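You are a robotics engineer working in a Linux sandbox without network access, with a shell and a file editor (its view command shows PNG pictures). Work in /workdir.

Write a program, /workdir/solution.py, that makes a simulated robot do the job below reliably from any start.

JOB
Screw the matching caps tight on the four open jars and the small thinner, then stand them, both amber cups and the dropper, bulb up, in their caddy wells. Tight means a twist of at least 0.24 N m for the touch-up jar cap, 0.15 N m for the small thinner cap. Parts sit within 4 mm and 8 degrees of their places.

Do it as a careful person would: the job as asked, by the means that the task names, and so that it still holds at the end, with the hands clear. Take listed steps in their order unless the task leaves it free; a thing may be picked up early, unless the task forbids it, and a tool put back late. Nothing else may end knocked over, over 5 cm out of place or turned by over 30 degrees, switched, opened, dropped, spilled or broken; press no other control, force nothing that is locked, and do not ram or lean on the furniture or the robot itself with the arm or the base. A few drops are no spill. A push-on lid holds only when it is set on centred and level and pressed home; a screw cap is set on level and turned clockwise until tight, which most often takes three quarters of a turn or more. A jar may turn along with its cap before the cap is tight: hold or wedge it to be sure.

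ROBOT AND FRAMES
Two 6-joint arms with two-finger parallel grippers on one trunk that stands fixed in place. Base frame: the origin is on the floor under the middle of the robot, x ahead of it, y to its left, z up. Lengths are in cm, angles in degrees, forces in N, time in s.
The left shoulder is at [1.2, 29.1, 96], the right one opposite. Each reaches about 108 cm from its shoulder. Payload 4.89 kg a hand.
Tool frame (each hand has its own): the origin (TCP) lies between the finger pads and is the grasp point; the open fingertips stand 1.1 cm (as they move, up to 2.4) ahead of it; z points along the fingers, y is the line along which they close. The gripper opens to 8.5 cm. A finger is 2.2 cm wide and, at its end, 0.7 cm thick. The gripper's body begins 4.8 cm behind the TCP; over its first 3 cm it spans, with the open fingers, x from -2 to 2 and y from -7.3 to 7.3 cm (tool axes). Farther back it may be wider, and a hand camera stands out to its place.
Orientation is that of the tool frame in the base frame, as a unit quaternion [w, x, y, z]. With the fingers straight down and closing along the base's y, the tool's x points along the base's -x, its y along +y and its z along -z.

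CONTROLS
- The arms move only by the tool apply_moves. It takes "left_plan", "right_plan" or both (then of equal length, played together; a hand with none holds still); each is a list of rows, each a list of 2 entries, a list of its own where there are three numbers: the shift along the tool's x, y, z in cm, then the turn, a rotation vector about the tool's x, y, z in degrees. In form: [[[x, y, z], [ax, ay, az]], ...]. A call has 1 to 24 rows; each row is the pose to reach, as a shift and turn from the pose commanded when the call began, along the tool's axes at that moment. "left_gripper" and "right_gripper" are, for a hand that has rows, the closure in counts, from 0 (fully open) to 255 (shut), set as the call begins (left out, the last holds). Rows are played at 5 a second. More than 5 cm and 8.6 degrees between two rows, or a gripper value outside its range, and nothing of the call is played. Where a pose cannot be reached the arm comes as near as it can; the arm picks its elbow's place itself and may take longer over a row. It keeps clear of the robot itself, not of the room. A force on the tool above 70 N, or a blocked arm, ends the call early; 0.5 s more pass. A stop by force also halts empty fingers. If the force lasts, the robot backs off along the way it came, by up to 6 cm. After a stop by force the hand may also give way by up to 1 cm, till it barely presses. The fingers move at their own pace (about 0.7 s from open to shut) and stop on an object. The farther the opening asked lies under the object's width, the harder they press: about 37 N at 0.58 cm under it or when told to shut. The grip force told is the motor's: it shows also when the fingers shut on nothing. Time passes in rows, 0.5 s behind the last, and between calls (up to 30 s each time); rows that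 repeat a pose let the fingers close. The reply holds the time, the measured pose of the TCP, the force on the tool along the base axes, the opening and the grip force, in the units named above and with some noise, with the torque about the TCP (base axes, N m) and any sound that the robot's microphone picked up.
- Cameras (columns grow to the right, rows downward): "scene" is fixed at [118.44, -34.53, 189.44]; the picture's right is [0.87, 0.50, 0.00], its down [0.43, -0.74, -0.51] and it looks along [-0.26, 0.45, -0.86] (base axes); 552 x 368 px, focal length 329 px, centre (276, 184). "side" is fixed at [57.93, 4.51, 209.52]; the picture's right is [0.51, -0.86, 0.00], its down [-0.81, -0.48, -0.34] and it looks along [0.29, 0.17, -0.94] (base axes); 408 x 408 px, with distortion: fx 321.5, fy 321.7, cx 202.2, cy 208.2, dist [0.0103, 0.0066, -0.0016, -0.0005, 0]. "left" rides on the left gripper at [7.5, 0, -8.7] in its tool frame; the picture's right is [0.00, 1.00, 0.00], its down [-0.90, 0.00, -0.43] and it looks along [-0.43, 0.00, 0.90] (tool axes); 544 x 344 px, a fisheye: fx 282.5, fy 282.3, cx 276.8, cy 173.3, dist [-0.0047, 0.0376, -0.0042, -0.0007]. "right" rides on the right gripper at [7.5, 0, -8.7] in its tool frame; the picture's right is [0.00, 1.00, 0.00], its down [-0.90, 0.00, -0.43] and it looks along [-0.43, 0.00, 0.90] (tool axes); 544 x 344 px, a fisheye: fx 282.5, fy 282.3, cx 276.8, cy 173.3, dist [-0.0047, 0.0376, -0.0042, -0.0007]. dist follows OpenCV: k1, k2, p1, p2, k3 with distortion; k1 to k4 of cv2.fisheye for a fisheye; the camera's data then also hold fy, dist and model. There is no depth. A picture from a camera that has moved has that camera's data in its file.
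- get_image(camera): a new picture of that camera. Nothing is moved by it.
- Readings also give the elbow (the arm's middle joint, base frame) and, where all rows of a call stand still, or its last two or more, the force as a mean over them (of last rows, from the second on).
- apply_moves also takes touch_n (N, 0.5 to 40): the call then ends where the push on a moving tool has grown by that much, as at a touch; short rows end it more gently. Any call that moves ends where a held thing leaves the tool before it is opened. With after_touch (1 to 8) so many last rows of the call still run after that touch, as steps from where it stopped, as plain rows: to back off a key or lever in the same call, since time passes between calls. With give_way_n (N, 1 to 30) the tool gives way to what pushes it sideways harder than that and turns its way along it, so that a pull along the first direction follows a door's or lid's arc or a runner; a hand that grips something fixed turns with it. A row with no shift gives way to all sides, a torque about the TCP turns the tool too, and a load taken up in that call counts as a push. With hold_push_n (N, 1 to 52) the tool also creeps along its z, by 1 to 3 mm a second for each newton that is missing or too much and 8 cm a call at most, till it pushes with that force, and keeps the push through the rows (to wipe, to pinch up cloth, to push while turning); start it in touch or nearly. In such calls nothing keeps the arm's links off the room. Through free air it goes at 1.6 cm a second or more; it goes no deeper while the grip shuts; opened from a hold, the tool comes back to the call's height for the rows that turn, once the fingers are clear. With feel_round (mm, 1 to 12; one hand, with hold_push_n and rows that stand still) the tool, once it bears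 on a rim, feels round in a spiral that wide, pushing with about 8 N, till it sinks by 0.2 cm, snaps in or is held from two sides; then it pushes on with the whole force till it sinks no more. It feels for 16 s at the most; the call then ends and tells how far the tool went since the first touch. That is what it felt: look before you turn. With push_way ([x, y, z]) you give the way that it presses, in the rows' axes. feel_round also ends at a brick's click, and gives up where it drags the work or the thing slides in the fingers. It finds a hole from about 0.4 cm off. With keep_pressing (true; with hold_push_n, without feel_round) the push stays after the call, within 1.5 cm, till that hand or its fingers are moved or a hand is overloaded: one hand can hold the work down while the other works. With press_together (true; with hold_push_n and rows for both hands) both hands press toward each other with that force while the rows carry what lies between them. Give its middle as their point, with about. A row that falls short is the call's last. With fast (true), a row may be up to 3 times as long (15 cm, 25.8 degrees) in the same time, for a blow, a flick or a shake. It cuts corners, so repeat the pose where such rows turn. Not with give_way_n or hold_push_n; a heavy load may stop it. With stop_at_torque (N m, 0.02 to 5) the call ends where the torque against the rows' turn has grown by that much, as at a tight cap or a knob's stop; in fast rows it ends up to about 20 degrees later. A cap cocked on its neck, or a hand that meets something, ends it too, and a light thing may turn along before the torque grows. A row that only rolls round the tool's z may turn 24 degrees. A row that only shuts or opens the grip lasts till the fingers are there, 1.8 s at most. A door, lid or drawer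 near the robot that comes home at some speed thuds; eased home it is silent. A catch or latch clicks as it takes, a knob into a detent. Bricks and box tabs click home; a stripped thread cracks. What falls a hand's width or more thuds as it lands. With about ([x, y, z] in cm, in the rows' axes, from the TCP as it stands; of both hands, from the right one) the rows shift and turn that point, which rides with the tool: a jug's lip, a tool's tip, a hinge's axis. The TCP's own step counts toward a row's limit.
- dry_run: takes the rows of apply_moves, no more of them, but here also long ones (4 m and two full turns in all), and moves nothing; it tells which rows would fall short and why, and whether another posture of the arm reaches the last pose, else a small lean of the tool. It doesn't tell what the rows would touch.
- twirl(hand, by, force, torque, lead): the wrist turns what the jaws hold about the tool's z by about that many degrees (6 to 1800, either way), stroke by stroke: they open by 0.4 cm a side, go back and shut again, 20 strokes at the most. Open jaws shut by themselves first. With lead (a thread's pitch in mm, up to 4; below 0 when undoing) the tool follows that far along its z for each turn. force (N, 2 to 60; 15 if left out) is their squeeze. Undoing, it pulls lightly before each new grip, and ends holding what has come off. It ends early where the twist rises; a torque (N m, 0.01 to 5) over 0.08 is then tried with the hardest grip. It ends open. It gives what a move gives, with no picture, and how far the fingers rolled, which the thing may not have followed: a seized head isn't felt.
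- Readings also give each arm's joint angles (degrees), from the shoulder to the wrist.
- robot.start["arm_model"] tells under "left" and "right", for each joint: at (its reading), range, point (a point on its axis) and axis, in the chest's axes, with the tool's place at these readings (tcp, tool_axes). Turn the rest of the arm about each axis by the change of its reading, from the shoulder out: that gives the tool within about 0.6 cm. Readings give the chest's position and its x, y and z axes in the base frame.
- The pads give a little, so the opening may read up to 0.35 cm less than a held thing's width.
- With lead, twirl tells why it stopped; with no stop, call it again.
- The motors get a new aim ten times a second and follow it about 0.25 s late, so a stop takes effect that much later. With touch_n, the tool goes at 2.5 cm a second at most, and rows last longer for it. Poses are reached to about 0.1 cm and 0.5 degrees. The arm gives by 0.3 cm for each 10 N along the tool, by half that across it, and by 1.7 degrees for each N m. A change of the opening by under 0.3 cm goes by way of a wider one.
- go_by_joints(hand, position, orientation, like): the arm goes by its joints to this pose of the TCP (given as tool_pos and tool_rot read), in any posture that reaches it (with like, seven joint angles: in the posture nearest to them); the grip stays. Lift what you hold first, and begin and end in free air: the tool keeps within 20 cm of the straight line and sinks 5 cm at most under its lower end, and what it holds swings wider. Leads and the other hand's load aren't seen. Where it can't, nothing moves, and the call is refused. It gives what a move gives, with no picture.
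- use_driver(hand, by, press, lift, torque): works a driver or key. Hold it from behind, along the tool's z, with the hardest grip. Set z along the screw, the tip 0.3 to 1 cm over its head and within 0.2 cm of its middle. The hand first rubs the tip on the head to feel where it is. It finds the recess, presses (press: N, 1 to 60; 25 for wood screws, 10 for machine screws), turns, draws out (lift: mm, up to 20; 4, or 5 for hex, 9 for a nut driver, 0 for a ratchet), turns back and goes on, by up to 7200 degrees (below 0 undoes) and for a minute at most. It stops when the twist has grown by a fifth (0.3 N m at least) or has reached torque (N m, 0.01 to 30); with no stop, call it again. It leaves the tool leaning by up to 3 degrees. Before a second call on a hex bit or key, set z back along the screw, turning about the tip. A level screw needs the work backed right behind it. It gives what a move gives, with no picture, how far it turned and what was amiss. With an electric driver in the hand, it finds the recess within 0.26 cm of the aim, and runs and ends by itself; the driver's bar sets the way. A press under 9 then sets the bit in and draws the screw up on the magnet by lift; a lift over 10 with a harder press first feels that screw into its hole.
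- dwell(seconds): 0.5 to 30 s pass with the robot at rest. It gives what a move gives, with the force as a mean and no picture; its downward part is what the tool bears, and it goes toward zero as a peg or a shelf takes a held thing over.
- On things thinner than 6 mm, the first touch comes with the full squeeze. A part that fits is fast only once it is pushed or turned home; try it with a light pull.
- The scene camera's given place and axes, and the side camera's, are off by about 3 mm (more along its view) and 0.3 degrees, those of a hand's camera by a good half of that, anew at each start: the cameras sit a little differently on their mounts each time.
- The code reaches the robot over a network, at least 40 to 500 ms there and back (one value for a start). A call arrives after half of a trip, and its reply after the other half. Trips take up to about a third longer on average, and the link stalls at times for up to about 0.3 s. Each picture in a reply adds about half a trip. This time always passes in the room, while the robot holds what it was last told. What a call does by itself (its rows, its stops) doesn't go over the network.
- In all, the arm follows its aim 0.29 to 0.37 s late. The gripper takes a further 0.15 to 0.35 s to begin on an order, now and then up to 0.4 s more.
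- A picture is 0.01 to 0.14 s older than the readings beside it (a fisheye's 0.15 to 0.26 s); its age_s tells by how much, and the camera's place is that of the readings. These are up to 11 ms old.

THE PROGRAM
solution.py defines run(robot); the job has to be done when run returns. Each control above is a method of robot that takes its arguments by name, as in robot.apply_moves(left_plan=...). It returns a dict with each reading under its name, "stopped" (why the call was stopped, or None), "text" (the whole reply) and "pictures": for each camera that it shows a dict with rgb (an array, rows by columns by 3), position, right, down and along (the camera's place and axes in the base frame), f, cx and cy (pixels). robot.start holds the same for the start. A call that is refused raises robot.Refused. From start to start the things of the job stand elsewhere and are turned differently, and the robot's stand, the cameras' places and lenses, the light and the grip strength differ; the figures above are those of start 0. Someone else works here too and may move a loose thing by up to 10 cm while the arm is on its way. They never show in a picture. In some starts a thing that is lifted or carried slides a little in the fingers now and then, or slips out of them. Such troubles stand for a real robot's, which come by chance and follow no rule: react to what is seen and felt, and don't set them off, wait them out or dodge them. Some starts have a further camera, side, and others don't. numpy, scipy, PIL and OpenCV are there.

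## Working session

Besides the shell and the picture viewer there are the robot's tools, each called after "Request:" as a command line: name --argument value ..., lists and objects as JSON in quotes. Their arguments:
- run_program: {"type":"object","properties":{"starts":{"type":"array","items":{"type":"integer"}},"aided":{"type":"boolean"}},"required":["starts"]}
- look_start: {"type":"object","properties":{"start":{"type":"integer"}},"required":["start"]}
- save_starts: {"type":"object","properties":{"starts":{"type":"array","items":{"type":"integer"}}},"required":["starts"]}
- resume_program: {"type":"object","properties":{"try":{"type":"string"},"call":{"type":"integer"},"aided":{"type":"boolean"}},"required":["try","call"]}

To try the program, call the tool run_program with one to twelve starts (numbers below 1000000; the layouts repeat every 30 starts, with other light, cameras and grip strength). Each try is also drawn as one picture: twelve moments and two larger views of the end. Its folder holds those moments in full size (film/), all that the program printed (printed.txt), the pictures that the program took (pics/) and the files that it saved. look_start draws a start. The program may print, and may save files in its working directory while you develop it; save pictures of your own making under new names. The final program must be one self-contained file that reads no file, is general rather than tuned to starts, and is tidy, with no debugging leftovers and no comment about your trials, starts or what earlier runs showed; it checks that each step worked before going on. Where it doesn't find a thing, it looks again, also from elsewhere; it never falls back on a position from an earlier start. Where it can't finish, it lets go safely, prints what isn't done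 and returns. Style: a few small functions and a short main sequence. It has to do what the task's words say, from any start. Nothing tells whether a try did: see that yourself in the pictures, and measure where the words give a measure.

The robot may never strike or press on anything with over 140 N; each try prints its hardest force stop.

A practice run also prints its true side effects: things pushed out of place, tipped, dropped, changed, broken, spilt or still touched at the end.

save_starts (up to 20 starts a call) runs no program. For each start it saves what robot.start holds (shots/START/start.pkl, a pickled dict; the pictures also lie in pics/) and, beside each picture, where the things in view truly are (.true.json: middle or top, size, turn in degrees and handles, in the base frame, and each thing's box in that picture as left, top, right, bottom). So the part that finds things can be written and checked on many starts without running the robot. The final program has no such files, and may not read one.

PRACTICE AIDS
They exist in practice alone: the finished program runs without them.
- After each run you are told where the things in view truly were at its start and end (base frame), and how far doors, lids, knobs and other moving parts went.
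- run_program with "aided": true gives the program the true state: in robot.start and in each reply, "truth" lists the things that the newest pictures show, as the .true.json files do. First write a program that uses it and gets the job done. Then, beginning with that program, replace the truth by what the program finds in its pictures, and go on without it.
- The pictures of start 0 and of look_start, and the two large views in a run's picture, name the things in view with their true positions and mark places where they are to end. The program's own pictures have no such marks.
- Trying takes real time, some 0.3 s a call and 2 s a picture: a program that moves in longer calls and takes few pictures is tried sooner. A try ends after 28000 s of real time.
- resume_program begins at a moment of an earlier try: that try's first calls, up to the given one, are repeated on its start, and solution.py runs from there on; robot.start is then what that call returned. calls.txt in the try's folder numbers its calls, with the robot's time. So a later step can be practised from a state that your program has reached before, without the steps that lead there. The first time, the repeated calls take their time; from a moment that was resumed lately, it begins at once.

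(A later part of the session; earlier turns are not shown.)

```bash
cd /workdir && ls && ls src dev runs | head -100 && wc -l src/* dev/p4.py && cat src/10_head.py src/20_kin.py
```

```text
dev
pics
runs
shots
solution.py
src
start0
dev:
acc.py
base0.py
cal0.py
common.py
data.pkl
kin0.py
mkdata.py
mont.py
p1.py
p2.py
p3.py
p4.py
prof.py
short.py
vis0.py

runs:
003_start28
004_start28
005_start28
006_start0
006_start1
006_start13
006_start16
006_start19
006_start9
008_start118
008_start148
008_start28
008_start58
008_start88

src:
10_head.py
20_kin.py
30_arm.py
40_vision.py
   60 src/10_head.py
  110 src/20_kin.py
  104 src/30_arm.py
  176 src/40_vision.py
  128 dev/p4.py
  578 total
"""Caps four touch-up jars and a thinner bottle, then stands them, two cups and a dropper in a caddy.

Units are cm, degrees and N, in the base frame. A pose is (x, y, z, heading, tilt) of a TCP: at tilt 0
the fingers point straight down, and a positive tilt swings them toward the heading.
"""
from collections import namedtuple

import cv2
import numpy as np
from scipy.optimize import least_squares, linear_sum_assignment
from scipy.spatial import Delaunay, cKDTree
from scipy.spatial.transform import Rotation

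# ---------------------------------------------------------------- the things of the job

# Arcs are the circles that show on a standing thing: (radius, height, which half shows).
WHOLE, NEAR, FAR = 0, -1, 1
Shape = namedtuple('Shape', 'radius height top_width arcs')
JAR = Shape(1.7, 4.9, 2.7, ((1.68, 3.0, WHOLE), (1.66, 0.7, NEAR), (1.38, 4.9, FAR)))
JAR_CAP = Shape(1.7, 1.7, 3.4, ((1.63, 1.7, WHOLE), (1.65, 0.1, NEAR)))
CAPPED_JAR = Shape(1.7, 5.2, 3.4, ((1.63, 5.2, WHOLE), (1.66, 0.7, NEAR)))
BOTTLE = Shape(2.1, 9.6, 2.3, ((1.17, 9.65, WHOLE), (2.16, 0.5, NEAR), (2.16, 3.7, NEAR)))
BOTTLE_CAP = Shape(1.5, 1.6, 3.0, ((1.48, 1.65, WHOLE), (1.48, 0.1, NEAR)))
CAPPED_BOTTLE = Shape(2.1, 9.9, 3.0, ((1.48, 9.9, WHOLE), (2.16, 0.5, NEAR), (2.16, 3.7, NEAR)))
CUP = Shape(2.2, 3.8, 4.35, ((2.19, 3.85, WHOLE), (1.56, 0.1, NEAR)))
DROPPER = Shape(0.7, 1.4, 1.35, ())
DROPPER_LENGTH, BULB_LENGTH = 10.6, 2.8

# Wells in the caddy's own frame: x, y and the radius of the mouth as it shows.
WELLS = {'blue jar': (-2.43, -7.23, 2.25), 'red jar': (-2.43, -2.41, 2.25),
         'silver jar': (-2.43, 2.41, 2.25), 'black jar': (-2.43, 7.23, 2.25),
         'dropper': (2.78, -8.43, 0.45), 'first cup': (2.78, -4.22, 1.985),
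         'second cup': (2.78, 1.19, 1.985), 'thinner': (2.78, 7.01, 2.25)}
CADDY_HALF, CADDY_HEIGHT, WELL_DEPTH = np.array([5.8, 10.2]), 2.4, 1.85
WORK_AREA = np.array([78.0, 5.0, 74.0 + CADDY_HEIGHT])
UP = np.array([0.0, 0.0, 1.0])


class Setback(Exception):
    """A step did not work; it may be tried again after a fresh look."""


def spun(points, degrees):
    return Rotation.from_euler('z', degrees, degrees=True).apply(np.reshape(points, (-1, 3))).reshape(np.shape(points))


def direction(degrees):
    angle = np.radians(degrees)
    return np.stack([np.cos(angle), np.sin(angle), 0 * angle], -1)


def bearing(vector):
    return np.degrees(np.arctan2(vector[1], vector[0]))


def apart(a, b):
    """Horizontal distance."""
    return np.linalg.norm(np.asarray(a)[..., :2] - np.asarray(b)[..., :2], axis=-1)


# ---------------------------------------------------------------- geometry of the arms and hands

MIRROR = {'left': -1.0, 'right': 1.0}
ARM_BASE = np.array([6.0, -42.0, 96.0])
UPPER_ARM, FOREARM, WRIST_ASIDE, WRIST_LINK, TOOL_LENGTH = 42.5, 39.2, 13.4, 10.0, 24.2
LONGEST_SPAN, ROLL_LIMIT = 81.0, 168.0
HAND_CAMERA = np.array([7.5, 0.0, -8.7])
GRIP_DEPTH = 1.2


def tool_axes(pose):
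    heading, tilt = np.radians(pose[..., 3]), np.radians(pose[..., 4])
    ch, sh, ct, st = np.cos(heading), np.sin(heading), np.cos(tilt), np.sin(tilt)
    columns = ((-ch * ct, -sh * ct, -st), (-sh, ch, 0 * ch), (ch * st, sh * st, -ct))
    return np.stack([np.stack(column, -1) for column in columns], -1)


def shifted(pose, shift):
    return pose + np.r_[shift, 0, 0]


def posture(hand, pose):
    """Span from shoulder to wrist, and the angles of the base, elbow and three wrist joints."""
    pose = pose * [1, MIRROR[hand], 1, MIRROR[hand], 1]
    wrist = pose[..., :3] - TOOL_LENGTH * tool_axes(pose)[..., 2] - ARM_BASE
    out = np.maximum(np.hypot(wrist[..., 0], wrist[..., 1]), WRIST_ASIDE + 0.1)
    base = np.arctan2(wrist[..., 1], wrist[..., 0]) - np.arcsin(WRIST_ASIDE / out)
    heading, tilt = np.radians(pose[..., 3]) - base, np.radians(pose[..., 4])
    aside = np.arcsin(np.sin(heading) * np.sin(tilt))
    pitch = np.arctan2(np.cos(heading) * np.sin(tilt), np.cos(tilt))
    roll = np.arctan2(np.sin(heading) * np.cos(tilt), np.cos(heading))
    roll = roll + 2 * np.pi * np.round((heading - roll) / (2 * np.pi))
    ahead = np.sqrt(out ** 2 - WRIST_ASIDE ** 2) - WRIST_LINK * np.cos(pitch)
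    high = wrist[..., 2] - WRIST_LINK * np.sin(pitch)
    span = np.hypot(ahead, high)
    elbow = np.arccos(np.clip((span ** 2 - UPPER_ARM ** 2 - FOREARM ** 2) / (2 * UPPER_ARM * FOREARM), -1, 1))
    lift = np.arctan2(ahead, high) - np.arctan2(FOREARM * np.sin(elbow), UPPER_ARM + FOREARM * np.cos(elbow))
    return (span, *np.degrees([base, elbow, lift + elbow + pitch, aside, roll]))


def reachable(hand, pose):
    span, _, elbow, bend, aside, roll = posture(hand, pose)
    return ((span <= LONGEST_SPAN) & (elbow < 145) & (bend > -20) & (bend < 255)
            & (np.abs(aside) < 70) & (np.abs(roll) <= ROLL_LIMIT + 1))


def neutral_heading(hand, point):
    """The heading at which the wrist's roll is in the middle of its range, fingers straight down."""
    return MIRROR[hand] * posture(hand, np.r_[point[:3], 0, 0])[1]


def drawn_in(hand, pose):
    """The pose, moved toward the arm's base by as much as it is too far out."""
    inward = direction(bearing(ARM_BASE * [1, MIRROR[hand], 1] - pose[:3]))
    for _ in range(3):
        pose = shifted(pose, inward * max(0.0, posture(hand, pose)[0] - LONGEST_SPAN + 0.05))
    return pose


def way_between(start, goal, step, turn):
    """Poses after start up to goal. The wrist moves in a straight line, which keeps them within reach."""
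    ends = np.array([start, goal])
    wrists = ends[:, :2] - TOOL_LENGTH * tool_axes(ends)[:, :2, 2]
    change = goal - start
    swing = np.radians(abs(change[3])) * TOOL_LENGTH * np.abs(np.sin(np.radians(ends[:, 4]))).max()
    length = max(np.linalg.norm(change[:3]), apart(*wrists) + swing)
    count = max(1, int(np.ceil(max(length / step, np.hypot(*change[3:]) / turn))))
    share = np.arange(1, count + 1)[:, None] / count
    poses = start + share * change
    poses[:, :2] = wrists[0] + share * (wrists[1] - wrists[0]) + TOOL_LENGTH * tool_axes(poses)[:, :2, 2]
    return poses


def fingertip(opening):
    """How far the fingertips stand ahead of the TCP."""
    return 2.45 - 5.7 + np.sqrt(5.7 ** 2 - (opening / 2 - 0.55) ** 2)


def top_in_hand(width, tilt):
    """Where, in the tool frame, the middle of a standing thing's top lies when it is gripped at this tilt."""
    sin, cos, tip = np.sin(np.radians(tilt)), np.cos(np.radians(tilt)), fingertip(width)
    pad, up = np.array([0.5 * sin / cos, 0, tip - 0.6]), np.array([-sin, 0, -cos])
    lowest_corner = np.array([1.1 * np.sign(tilt), 0, tip])
    return pad + up * (GRIP_DEPTH - (pad - lowest_corner) @ up)


def pose_for(point, in_hand, heading, tilt):
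    """The pose that brings a point of the tool frame to a point of the base frame."""
    pose = np.r_[point, heading, tilt]
    return shifted(pose, -tool_axes(pose) @ in_hand)


def hand_boxes(opening):
    """The hand as boxes in the tool frame: (least x, most x, half width in y, least z, most z)."""
    tip, half = fingertip(opening), opening / 2
    return np.array([(-1.1, 1.1, half + 0.7, tip - 0.7, tip), (-1.1, 1.1, half + 1.3, tip - 3.8, tip - 0.7),
                     (-1.6, 1.6, half + 3.2, tip - 6.0, tip - 3.8), (-2.0, 2.0, 7.1, -9.0, tip - 6.0),
                     (-5.2, 3.8, 3.8, -24.0, -6.0), (3.0, 10.0, 3.0, -11.8, -8.1)])


def clearance(pose, opening, points):
    """The least distance from the hand to any of the points."""
    points = points[apart(points, pose) < 22]
    x, y, z = ((points - pose[:3]) @ tool_axes(pose)).T[:, :, None]
    x0, x1, half, z0, z1 = hand_boxes(opening).T
    gaps = np.stack([np.maximum(x0 - x, x - x1), np.abs(y) - half, np.maximum(z0 - z, z - z1)])
    distance = np.linalg.norm(np.maximum(gaps, 0), axis=0) + np.minimum(gaps.max(0), 0)
    return distance.min(initial=10.0)
```

```bash
cd /workdir && cat src/30_arm.py src/40_vision.py
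```

```text
# ---------------------------------------------------------------- commanding the arms

# Length and turn of one row, and whether the rows are fast ones.
Pace = namedtuple('Pace', 'step turn fast')
BRISK, LADEN, GENTLE = Pace(8.0, 18.0, True), Pace(5.0, 18.0, True), Pace(2.5, 7.0, False)
CREEP = Pace(0.3, 7.0, False)
SHUT = 0.0


class Arm:
    """One arm. Each move starts from the measured pose, so errors never add up."""

    def __init__(self, robot, hand, readings):
        self.robot, self.hand, self.readings = robot, hand, readings
        self.mount = np.zeros(6)    # how the hand camera sits off its given place and axes
        self.load = None            # the thing in the fingers
        self.in_hand = None         # the middle of its top, in the tool frame

    def read(self, name):
        return np.array(self.readings[f'{self.hand}_{name}'], float)

    @property
    def axes(self):
        return Rotation.from_quat(np.roll(self.read('tool_rot'), -1)).as_matrix()

    @property
    def pose(self):
        axes, joints = self.axes, self.read('joint angles')
        roughly = MIRROR[self.hand] * (joints[0] - joints[6])
        heading = roughly + (bearing([axes[1, 1], -axes[0, 1]]) - roughly + 180) % 360 - 180
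        return np.r_[self.read('tool_pos'), heading, bearing([-axes[2, 2], -axes[2, 0]])]

    @property
    def opening(self):
        return float(self.read('gripper_width'))

    def play(self, rows, opening=None, **options):
        """Plays rows and returns why they were stopped, if they were."""
        if opening is not None:
            options[f'{self.hand}_gripper'] = int(np.clip(round((8.52 - opening) * 30), 0, 255))
        try:
            reply = self.robot.apply_moves(**{f'{self.hand}_plan': np.asarray(rows, float).tolist()}, **options)
        except self.robot.Refused as refusal:
            raise Setback(f'a move was refused: {refusal}')
        self.readings.update(reply)
        if self.load and opening is None and not self.holds(self.load.shape.top_width):
            lost, self.load = self.load, None
            lost.dropped(self.pose)
            raise Setback(f'the {lost.name} slipped out of the fingers')
        return reply['stopped']

    def holds(self, width):
        return self.read('grasp_force') > 2 and abs(self.opening - width) < 0.7

    def stay(self, rows=1, **options):
        return self.play(np.zeros((rows, 2, 3)), **options)

    def roll(self, degrees, per_row=22.0, **options):
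        """Turns about the tool's own z, clockwise seen from above."""
        count = int(np.ceil(abs(degrees) / per_row))
        rows = np.zeros((count, 2, 3))
        rows[:, 1, 2] = np.arange(1, count + 1) * degrees / count
        return self.play(rows, **options)

    def follow(self, poses, **options):
        for first in range(0, len(poses), 24):
            part, axes = poses[first:first + 24], self.axes
            give = self.read('contact_force') @ axes * [0.015, 0.015, 0.03]
            shifts = (part[:, :3] - self.read('tool_pos')) @ axes + give * (np.linalg.norm(give) > 0.05)
            turns = Rotation.from_matrix(axes.T @ tool_axes(part)).as_rotvec(degrees=True)
            stopped = self.play(np.stack([shifts, turns], 1), **options)
            if stopped:
                return stopped
        return None

    def move(self, *goals, pace=GENTLE, **options):
        """Moves through free air, by way of each goal."""
        poses = [self.pose[None]]
        for goal in goals:
            poses.append(way_between(poses[-1][-1], goal, pace.step, pace.turn))
            poses += [goal[None]] * pace.fast
        stopped = self.follow(np.vstack(poses[1:] + poses[-1:] * pace.fast), fast=pace.fast, **options)
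        if stopped or np.linalg.norm(self.pose[:3] - goals[-1][:3]) > 1.5:
            raise Setback(f'the {self.hand} hand did not arrive: {stopped or "it fell short"}')

    def settle(self, goal, within=0.07):
        for _ in range(3):
            if apart(self.pose, goal) < within and abs(self.pose[2] - goal[2]) < 0.2:
                break
            self.move(goal)

    def feel_toward(self, goal, force, step=CREEP.step):
        """Moves slowly toward the goal till something is touched, and returns by how much it fell short."""
        self.follow(way_between(self.pose, goal, step, CREEP.turn), touch_n=force)
        return np.linalg.norm(self.pose[:3] - goal[:3])

    def press_down(self, force, rows=4):
        """Sinks till the tool bears down with this force."""
        self.stay(rows, hold_push_n=force, push_way=(-UP @ self.axes).tolist())

    def view(self):
        return View(self.robot.get_image(camera=self.hand)['pictures'][self.hand], self.mount)


# ---------------------------------------------------------------- seeing

FINGER_ROW = 198    # below this row a hand camera's picture shows the fingers


class View:
    """A picture and the camera that took it."""

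    def __init__(self, picture, mount=np.zeros(6)):
        self.picture, self.fisheye = picture, picture.get('model') == 'fisheye'
        self.whole = cv2.GaussianBlur(picture['rgb'].astype(np.float32), (0, 0), 0.6)
        self.rgb = self.whole[:FINGER_ROW] if self.fisheye else self.whole
        self.set_mount(mount)

    def set_mount(self, mount):
        axes = np.array([self.picture[name] for name in ('right', 'down', 'along')], float).T
        self.eye = np.array(self.picture['position']) + axes @ mount[:3]
        self.axes = axes @ Rotation.from_rotvec(mount[3:], degrees=True).as_matrix()

    def pixels(self, points):
        camera = self.picture
        x, y, z = np.moveaxis((points - self.eye) @ self.axes, -1, 0)
        if self.fisheye:
            off_axis = np.hypot(x, y) + 1e-9
            angle = np.arctan2(off_axis, z)
            gain = angle * np.polyval([*camera['dist'][::-1], 1], angle ** 2) / off_axis
        else:
            gain = 1 / np.maximum(z, 1e-3)
        return np.stack([camera['f'] * gain * x + camera['cx'],
                         camera.get('fy', camera['f']) * gain * y + camera['cy']], -1)

    def colours(self, points):
        """The colour seen toward each point; NaN where it is out of view."""
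        at = self.pixels(points).astype(np.float32).reshape(-1, points.shape[-2], 2)
        return cv2.remap(self.rgb, at, None, cv2.INTER_LINEAR, borderValue=(np.nan,) * 3).reshape(points.shape)

    def onto_level(self, points, z):
        """The points moved along their lines of sight to the height z."""
        return self.eye + (points - self.eye) * (z - self.eye[2]) / (points[..., 2:] - self.eye[2])


def grid(centre, half, step):
    ticks = np.arange(-round(half / step), round(half / step) + 1) * step
    x, y = np.meshgrid(centre[0] + ticks, centre[1] + ticks)
    return np.stack([x, y, np.full_like(x, centre[2])], -1)


def window(size, step):
    return (round(size / step) | 1,) * 2


class Edges:
    """The edges of a view, laid flat on a level square, as doubled-angle directions of even strength."""

    def __init__(self, view, centre, half, step, blur):
        points = grid(centre, half, step)
        self.eye, self.corner, self.step = view.eye, points[0, 0], step
        rgb = view.colours(points)
        gx, gy = (cv2.Sobel(rgb, -1, *order) / (8 * step) for order in ((1, 0), (0, 1)))
        seen = np.isfinite(gx + gy).all(-1)
        pixel = np.linalg.norm(points - view.eye, axis=-1) / view.picture['f']
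        light = cv2.blur(np.nan_to_num(rgb.mean(-1), nan=100), window(1.5, step)) + 20
        gain = (pixel / light) ** 2 * seen
        xx, yy, xy = (np.nan_to_num((a * b).mean(-1)) * gain for a, b in ((gx, gx), (gy, gy), (gx, gy)))
        strongest = cv2.dilate(xx + yy, np.ones(window(0.4, step))) + 0.03 ** 2
        field = np.dstack([(xx - yy) / strongest, 2 * xy / strongest, seen])
        self.field = cv2.GaussianBlur(field.astype(np.float32), (0, 0), blur / step)

    def match(self, places, arcs, spokes=24):
        """For a thing standing at each place: how well its arcs show, and what share of them is in view."""
        away = (places[..., :2] - self.eye[:2]).astype(np.float32)
        origin = ((self.eye - self.corner)[:2] / self.step).astype(np.float32)
        total = seen = weight = 0
        for angle in np.arange(spokes) * 2 * np.pi / spokes:
            way = np.array([np.cos(angle), np.sin(angle)], np.float32)
            along, doubled = away @ way, np.array([np.cos(2 * angle), np.sin(2 * angle), 0], np.float32)
            for radius, height, half in arcs:
                scale = float((self.eye[2] - self.corner[2]) / (self.eye[2] - places[0, 0, 2] - height) / self.step)
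                found = cv2.remap(self.field, (away + radius * way) * scale + origin, None, cv2.INTER_LINEAR)
                shows = along * half >= 0
                total, seen, weight = total + shows * (found @ doubled), seen + shows * found[..., 2], weight + shows
        return total / weight, seen / weight


def summit(score, places):
    """The middle of the highest peak of a score."""
    above = np.maximum(score - score.max() + 0.15 * abs(score.max()) + 1e-6, 0)
    patches = cv2.connectedComponents((above > 0).astype(np.uint8))[1]
    weight = above * (patches == patches.flat[score.argmax()])
    return (places * weight[..., None]).sum((0, 1)) / weight.sum()


def pinpoint(view, place, arcs, within):
    """Where near the place the arcs fit best, how well, and what share of them is in view."""
    heights = [height for _, height, _ in arcs]
    top = place + max(heights) * UP
    foot = view.onto_level(place + min(heights) * UP, top[2])
    edges = Edges(view, (top + foot) / 2, within + 2.8 + min(apart(top, foot) / 2, 10), 0.06, 0.05)
    places = grid(place, within, 0.04)
    score, seen = edges.match(places, arcs, 32)
    return summit(score, places), score.max(), seen.flat[score.argmax()]


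# ---------------------------------------------------------------- finding the caddy

def well_at(caddy, name):
    """The middle of a well's mouth. The caddy is given as the middle of its top and its turn."""
    return caddy[:3] + spun([*WELLS[name][:2], 0], caddy[3])


def detail(rgb, step):
    level = np.log(rgb + 25)
    level = 2.5 * level - 1.5 * level.mean(-1, keepdims=True)
    return level - cv2.GaussianBlur(level, (0, 0), 1.2 / step)


def caddy_drawing(step):
    rings = {'blue jar': (30, 55, 160), 'red jar': (175, 35, 30), 'silver jar': (120, 125, 130),
             'black jar': (30, 30, 30)}
    points = grid((0, 0, 0), CADDY_HALF[1] + 1, step)
    points = points[:, np.abs(points[0, :, 0]) < CADDY_HALF[0] + 1.1]
    rgb = np.full(points.shape, 185, np.float32)
    rgb[(np.abs(points[..., :2]) < CADDY_HALF).all(-1)] = 160, 140, 105
    for name, well in WELLS.items():
        rgb[apart(points, well) < well[2]] = rings.get(name, 0)
        rgb[apart(points, well) < well[2] - 0.45 * (name in rings)] = 45, 35, 28
    return detail(cv2.GaussianBlur(rgb, (0, 0), 0.7), step)


def spot_caddy(view, centre, half, step=0.4):
    """The best likeness to the caddy around the centre, and the caddy's rough pose there."""
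    drawing, flat = caddy_drawing(step), grid((0, 0, 0), half + 11, step)
    best = -1.0, None
    for turn in range(-90, 90, 6):
        points = spun(flat, turn) + centre
        seen = detail(np.nan_to_num(view.colours(points), nan=150), step)
        for flip in (1, -1):
            fit = cv2.matchTemplate(seen, drawing[::flip, ::flip], cv2.TM_CCOEFF_NORMED)
            _, likeness, _, (column, row) = cv2.minMaxLoc(fit)
            if likeness > best[0]:
                middle = points[row + len(drawing) // 2, column + drawing.shape[1] // 2]
                best = likeness, np.r_[middle, (turn + 270 - 90 * flip) % 360 - 180]
    return best


def sight_wells(view, caddy, within, names=WELLS):
    """The pixels at which the mouths of these wells show."""
    sightings = {}
    for name in names:
        middle, score, seen = pinpoint(view, well_at(caddy, name), ((WELLS[name][2], 0, WHOLE),), within)
        if seen > 0.85 and score > 0.35:
            sightings[name] = view.pixels(middle)
    return sightings


def misfit(view, caddy, sightings):
    """How far off the wells show, in units of their usual scatter."""
    return np.ravel([view.pixels(well_at(caddy, name)) - at for name, at in sightings.items()]) / 0.4


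def calibrate(views, caddy):
    """Fits the caddy's pose and both hand cameras' mounts to views of the wells, given as {hand: views}."""
    def misfits(unknowns, sightings):
        for index, seen_by_hand in enumerate(views.values()):
            for view in seen_by_hand:
                view.set_mount(unknowns[4 + 6 * index:10 + 6 * index])
        return np.concatenate([misfit(view, unknowns[:4], seen) for view, seen in sightings] + [unknowns[4:] / 0.27])

    unknowns = np.r_[caddy, np.zeros(6 * len(views))]
    for within in (1.2, 0.4):
        sightings = [(view, sight_wells(view, unknowns[:4], within)) for view in sum(views.values(), [])]
        unknowns = least_squares(misfits, unknowns, loss='cauchy', args=(sightings,)).x
    agreeing = (np.abs(misfits(unknowns, sightings)[:4 - len(unknowns)]) < 4).sum() // 2
    return unknowns[:4], dict(zip(views, unknowns[4:].reshape(-1, 6))), agreeing
```

```bash
cd /workdir && cat dev/p4.py dev/common.py
```

```text
import sys,pickle,time
np.set_printoptions(suppress=True,linewidth=200,precision=2)
def rest_pose(hand): return np.array([50,-36*MIRROR[hand],102,0,0.])
def camera_pose(hand,target,distance,heading,tilt=0):
    ray=np.array([-0.24,0,0.97])
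    outward=neutral_heading(hand,target)
    for extra in range(0,55,5):
        for h,t in ((heading,tilt+extra*(1 if abs(heading-outward)<90 else -1)),(outward,extra+10)):
            pose=pose_for(target,HAND_CAMERA+distance*ray,h,t)
            if reachable(hand,pose) and pose[2]>89: return pose
    print('NO VIEW',hand,target,heading)
def log(arm,tag):
    r=arm.readings; h=arm.hand
    extra=[l for l in r['text'].split('\n') if not l.startswith(('clock','left_','right_','chest','stopped'))]
    T=[(t['name'][-7:],t['centre'],t.get('yaw'),t.get('tilt')) for t in r.get('truth',[]) if apart(t['centre'],arm.pose)<5 and 'caddy' not in t['name']]
    print(f"t{r['clock']} {h[0]} {tag} p{arm.pose} F{r[h+'_contact_force']} M{r[h+'_moment']} w{arm.opening} g{r[h+'_grasp_force']}",(r['stopped'] or '')[:90],extra or '',str(T).replace("'",'').replace(',',''))
_play=Arm.play
def play(self,rows,opening=None,**o):
    try: return _play(self,rows,opening,**o)
    finally: log(self,' '.join(f'{k}={v}' for k,v in o.items() if k not in('push_way',) and v)+f' n{len(rows)}')
Arm.play=play
class Th:
    def __init__(s,t,shape): s.place=np.r_[t['centre'][:2],74.]; s.shape=shape; s.name=t['name']
    def dropped(s,p): print('DROPPED')
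N=[0]
def shot(arm,tag):
    r=arm.robot.get_image(camera=arm.hand); N[0]+=1
    pickle.dump({'pic':r['pictures'][arm.hand],'cam':arm.hand,'truth':r.get('truth'),'pose':arm.pose,'axes':arm.axes},open(f'shot_{N[0]:03d}_{tag}.pkl','wb'))
    return View(r['pictures'][arm.hand],arm.mount)
def travel(arm,goal,z=89,**o):
    p=arm.pose; z=max(z,goal[2]); w=[]
    if p[2]<z-.5: w.append(drawn_in(arm.hand,np.r_[p[:2],z,p[3:]]))
    w.append(drawn_in(arm.hand,np.r_[goal[:2],z,goal[3:]]))
    if goal[2]<z: w.append(goal)
    arm.move(*w,pace=LADEN if arm.load else BRISK,**o)
def pick(arm,th,A,T=0,dx=0):
    w=th.shape.top_width; top=th.place+UP*th.shape.height; g=pose_for(top,top_in_hand(w,T),A,T)
    travel(arm,shifted(g,UP*11),opening=w+1.6); shot(arm,'look')
    arm.move(shifted(g,UP*2.2),pace=Pace(4.5,7,False)); arm.feel_toward(g,4,.5); arm.settle(g,.12); arm.stay(opening=SHUT)
    arm.load=th; arm.in_hand=(top-arm.pose[:3])@arm.axes*[1,0,1]; print('in hand',arm.in_hand)
def lever(arm,point,zero):
    F=arm.read('contact_force')-zero[0]; M=(arm.read('moment')-zero[1])*100-np.cross(point-arm.pose[:3],F)
    return np.array([-M[1],M[0],0])/max(F[2],1)
def probe_cap(arm,other,cap,ves,rng,caddy,well):
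    pick(arm,cap,neutral_heading(arm.hand,cap.place)+60)
    A=neutral_heading(arm.hand,ves.place)+165; rim=ves.place+UP*ves.shape.height
    g=pose_for(rim+UP*cap.shape.height,arm.in_hand,A,0); travel(arm,shifted(g,UP*8),91); shot(arm,'held')
    g=shifted(g,direction(rng.uniform(0,360))*.35)
    for i in range(8):
        arm.move(shifted(g,UP*.4),pace=Pace(4.5,7,False)); arm.settle(shifted(g,UP*.4),.09); arm.press_down(12)
        print('SINK',g[2]-arm.pose[2])
        if g[2]-arm.pose[2]>.5: break
        l=lever(arm,arm.pose[:3]+arm.axes@arm.in_hand-UP*cap.shape.height,(0,0)); print('LEVER',l,'true',ves.place-arm.pose[:3]-arm.axes@arm.in_hand)
        g[:2]=arm.pose[:2]+.2*l[:2]/np.linalg.norm(l); arm.move(shifted(arm.pose,UP*.4))
    else: return
    arm.roll(330,hold_push_n=15)
    two=rng.random()<.5
    if two:
        p=arm.pose; arm.load=None; arm.stay(opening=cap.shape.top_width+1.2); arm.move(p); arm.roll(-330); arm.stay(opening=SHUT); arm.load=cap; arm.roll(300,hold_push_n=15)
    shape=CAPPED_JAR if ves.shape is JAR else CAPPED_BOTTLE; cap.shape=shape; hang=arm.pose[2]-74; print('HANG',hang)
    s=MIRROR[arm.hand]; at=np.array([66,-8*s,92+hang-(0 if ves.shape is JAR else 3)]); travel(arm,np.r_[at,neutral_heading(arm.hand,at)+150,0],95); shot(arm,'heldvessel')
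    body=arm.pose[:3]+arm.axes@[arm.in_hand[0],0,hang-(1.6 if ves.shape is JAR else 4.5)]
    h=pose_for(body,[0,0,1.0],-50*s,80); pre=shifted(h,-tool_axes(h)[:,2]*8)
    other.move(pre,pace=BRISK,opening=6.5); shot(other,'holder'); other.move(h); other.settle(h,.12); other.stay(opening=SHUT)
    if not two:
        arm.roll(200,per_row=8.4,stop_at_torque=.08); arm.stay(3)
    lim=rng.choice([.4,.4,2])
    for i in range(25):
        arm.roll(4 if i<12 else 10,2); m=(arm.read('moment')[2]-other.read('moment')[2])/2; print('TORQUE',m)
        if m>lim or 'crack' in arm.readings['text']: break
    other.stay(opening=6.5); other.move(pre); other.move(rest_pose(other.hand),pace=BRISK)
    w=well_at(caddy,well); A=neutral_heading(arm.hand,w)+70; foot=np.array([arm.in_hand[0],0,hang])
    g=pose_for(w,foot,A,0)
    if not reachable(arm.hand,g): w=ves.place+UP*WELL_DEPTH; g=pose_for(w,foot,neutral_heading(arm.hand,w),0); print('well too far')
    travel(arm,shifted(g,UP*7),95); shot(arm,'well')
    g=shifted(g,direction(rng.uniform(0,360))*rng.choice([.2,.35,.5]))
    for i in range(6):
        arm.move(shifted(g,UP*.4),pace=Pace(4.5,7,False)); arm.settle(shifted(g,UP*.4),.09); arm.press_down(8,6)
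        print('WELL SINK',g[2]-arm.pose[2],'true',w-arm.pose[:3]-arm.axes@foot)
        if g[2]-arm.pose[2]>1.4: break
        l=lever(arm,arm.pose[:3]+arm.axes@foot,(0,0)); print('LEVER',l)
        g[:2]=arm.pose[:2]-.2*l[:2]/np.linalg.norm(l); arm.move(np.r_[arm.pose[:2],g[2]+.4,g[3:]])
    arm.move(arm.pose); arm.load=None; arm.stay(opening=4.4); travel(arm,shifted(arm.pose,UP*10)); shot(arm,'placed'); travel(arm,rest_pose(arm.hand))
def probe_dropper(arms,t,caddy,rng):
    u=direction(t['yaw']+95+1.3); c=np.array(t['centre']); bulb=np.r_[(c-u*3.9)[:2],74]; arm=arms['right']; th=Th(t,DROPPER); th.place=bulb
    A=bearing(u)-180
    if not reachable('right',pose_for(bulb+UP*12,top_in_hand(1.35,-45),A,-45)): print('dropper out of reach'); return
    pick(arm,th,A,-45); tip=(np.r_[(c+u*5.3)[:2],74.3]-arm.pose[:3])@arm.axes; tip[1]=0
    travel(arm,shifted(arm.pose,UP*14)); shot(arm,'heldDropper'); w=well_at(caddy,'dropper'); g=pose_for(w,tip,neutral_heading('right',w),42.7)
    arm.move(shifted(g,UP*6),pace=LADEN); shot(arm,'dropperHover'); arm.move(shifted(g,UP*.6)); arm.settle(shifted(g,UP*.6)); shot(arm,'dropperNear')
    short=arm.feel_toward(shifted(g,-UP*2.3),5,.2); print('DROPPER short',short); arm.stay(3)
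    if short>.8: arm.stay(5,hold_push_n=4,push_way=(-UP@arm.axes).tolist())
    if rng.random()<.5: arm.stay(4,give_way_n=1)
    shot(arm,'dropperIn'); arm.load=None
    if rng.random()<.5: arm.stay(opening=1.6); arm.stay(4)
    arm.stay(opening=3.5); arm.stay(4); arm.move(shifted(arm.pose,-arm.axes[:,2]*7)); shot(arm,'dropperFree'); print([t for t in arm.readings['truth'] if 'dropper' in t['name']])
def main(robot):
    R=dict(robot.start); arms={h:Arm(robot,h,R) for h in MIRROR}; T=R['truth']; rng=np.random.default_rng(int(R['left_tool_pos'][0]*100))
    pickle.dump(robot.start,open('start.pkl','wb'))
    like,caddy=max((spot_caddy(View(p),WORK_AREA,36) for c,p in R['pictures'].items() if c not in MIRROR),key=lambda x:x[0]); print(like,caddy)
    arms['right'].move(rest_pose('right'),pace=BRISK); views={}
    for h,arm in arms.items():
        s=MIRROR[h]; views[h]=[]; out=neutral_heading(h,caddy)
        plan=[(caddy[:3]+spun([x,-s*y,-2.4],caddy[3]),34,caddy[3],0) for x,y in ((-9,32),(9,32),(9,10),(-9,10))]+[(caddy[:3],23,out,25),(caddy[:3],23,out+s*70,0),(caddy[:3],26,out+s*150,-15)]
        for p in plan:
            arm.move(camera_pose(h,*p),pace=BRISK); views[h].append(shot(arm,'survey'))
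        arm.move(rest_pose(h),pace=BRISK)
    _,c2=spot_caddy(views['left'][4],caddy[:3],4,.25)
    caddy,mounts,n=calibrate(views,c2); t=[t for t in T if 'caddy' in t['name']][0]; tc=np.r_[t['centre'][:2],76.4,t['yaw']+90]
    print('CADDY',caddy-tc,n,mounts); pickle.dump((caddy,mounts),open('cal.pkl','wb'))
    for h in arms: arms[h].mount=mounts[h]
    caddy[2]=76.4
    by=lambda n:[t for t in T if t['name']==n]
    pairs=[(Th(c,JAR_CAP),Th(j,JAR),n+' jar') for c,j,n in zip(by('touch-up jar cap'),by('touch-up jar'),('black','silver','red','blue'))]
    tp=[(Th(c,BOTTLE_CAP),Th(j,BOTTLE),'thinner') for c,j in zip(by('small thinner cap'),by('small thinner bottle'))]
    bottle=np.array(by('small thinner bottle')[0]['centre'])
    for cap,ves,well in tp+pairs:
        hs=[h for h in arms if all(reachable(h,np.r_[x.place[:2],z,neutral_heading(h,x.place),0]) for x,z in((cap,82),(ves,88))) and (well=='thinner' or min(apart(ves.place,bottle),apart(cap.place,bottle))>9)]
        if hs:
            try: probe_cap(arms[hs[0]],arms['right' if hs[0]=='left' else 'left'],cap,ves,rng,caddy,well)
            except Setback as e: print('SETBACK',e); shot(arms[hs[0]],'setback'); return
            break
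    try: probe_dropper(arms,by('paint dropper')[0],caddy,rng)
    except Setback as e: print('SETBACK',e); shot(arms['right'],'setback')
def run(robot):
    sys.stdout=open('log.txt','w',buffering=1)
    try: main(robot)
    finally: sys.stdout=sys.__stdout__
import json,glob,pickle,numpy as np,cv2
def load(s):
    return pickle.load(open(f'/workdir/shots/{s}/start.pkl','rb'))
def truth(s):
    th={}
    for f in glob.glob(f'/workdir/shots/{s}/pics/*.true.json'):
        for t in json.load(open(f))['things']:
            th[(t['name'],tuple(t['centre']))]=t
    return [th[k] for k in sorted(th)]
def project(c,P):
    P=np.asarray(P,float)-np.asarray(c['position'])
    x=P@np.asarray(c['right']);y=P@np.asarray(c['down']);z=P@np.asarray(c['along'])
    fx=c['f'];fy=c.get('fy',fx)
    if c.get('model')=='fisheye':
        r=np.hypot(x,y)+1e-12;t=np.arctan2(r,z);k=c['dist'];t2=t*t
        td=t*(1+t2*(k[0]+t2*(k[1]+t2*(k[2]+t2*k[3]))))
        u=td*x/r;v=td*y/r
    else:
        u=x/z;v=y/z
        if 'dist' in c:
            k1,k2,p1,p2,k3=c['dist'];r2=u*u+v*v;g=1+r2*(k1+r2*(k2+r2*k3))
            u,v=u*g+2*p1*u*v+p2*(r2+2*u*u),v*g+p1*(r2+2*v*v)+2*p2*u*v
    return np.stack([fx*u+c['cx'],fy*v+c['cy']],-1)
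def topview(c,z,x0,x1,y0,y1,ppc):
    xs=np.arange(x1,x0,-1/ppc);ys=np.arange(y1,y0,-1/ppc)
    X,Y=np.meshgrid(xs,ys,indexing='ij')
    uv=project(c,np.stack([X,Y,np.full_like(X,z)],-1)).astype(np.float32)
    return cv2.remap(c['rgb'],uv[...,0],uv[...,1],cv2.INTER_CUBIC)
```

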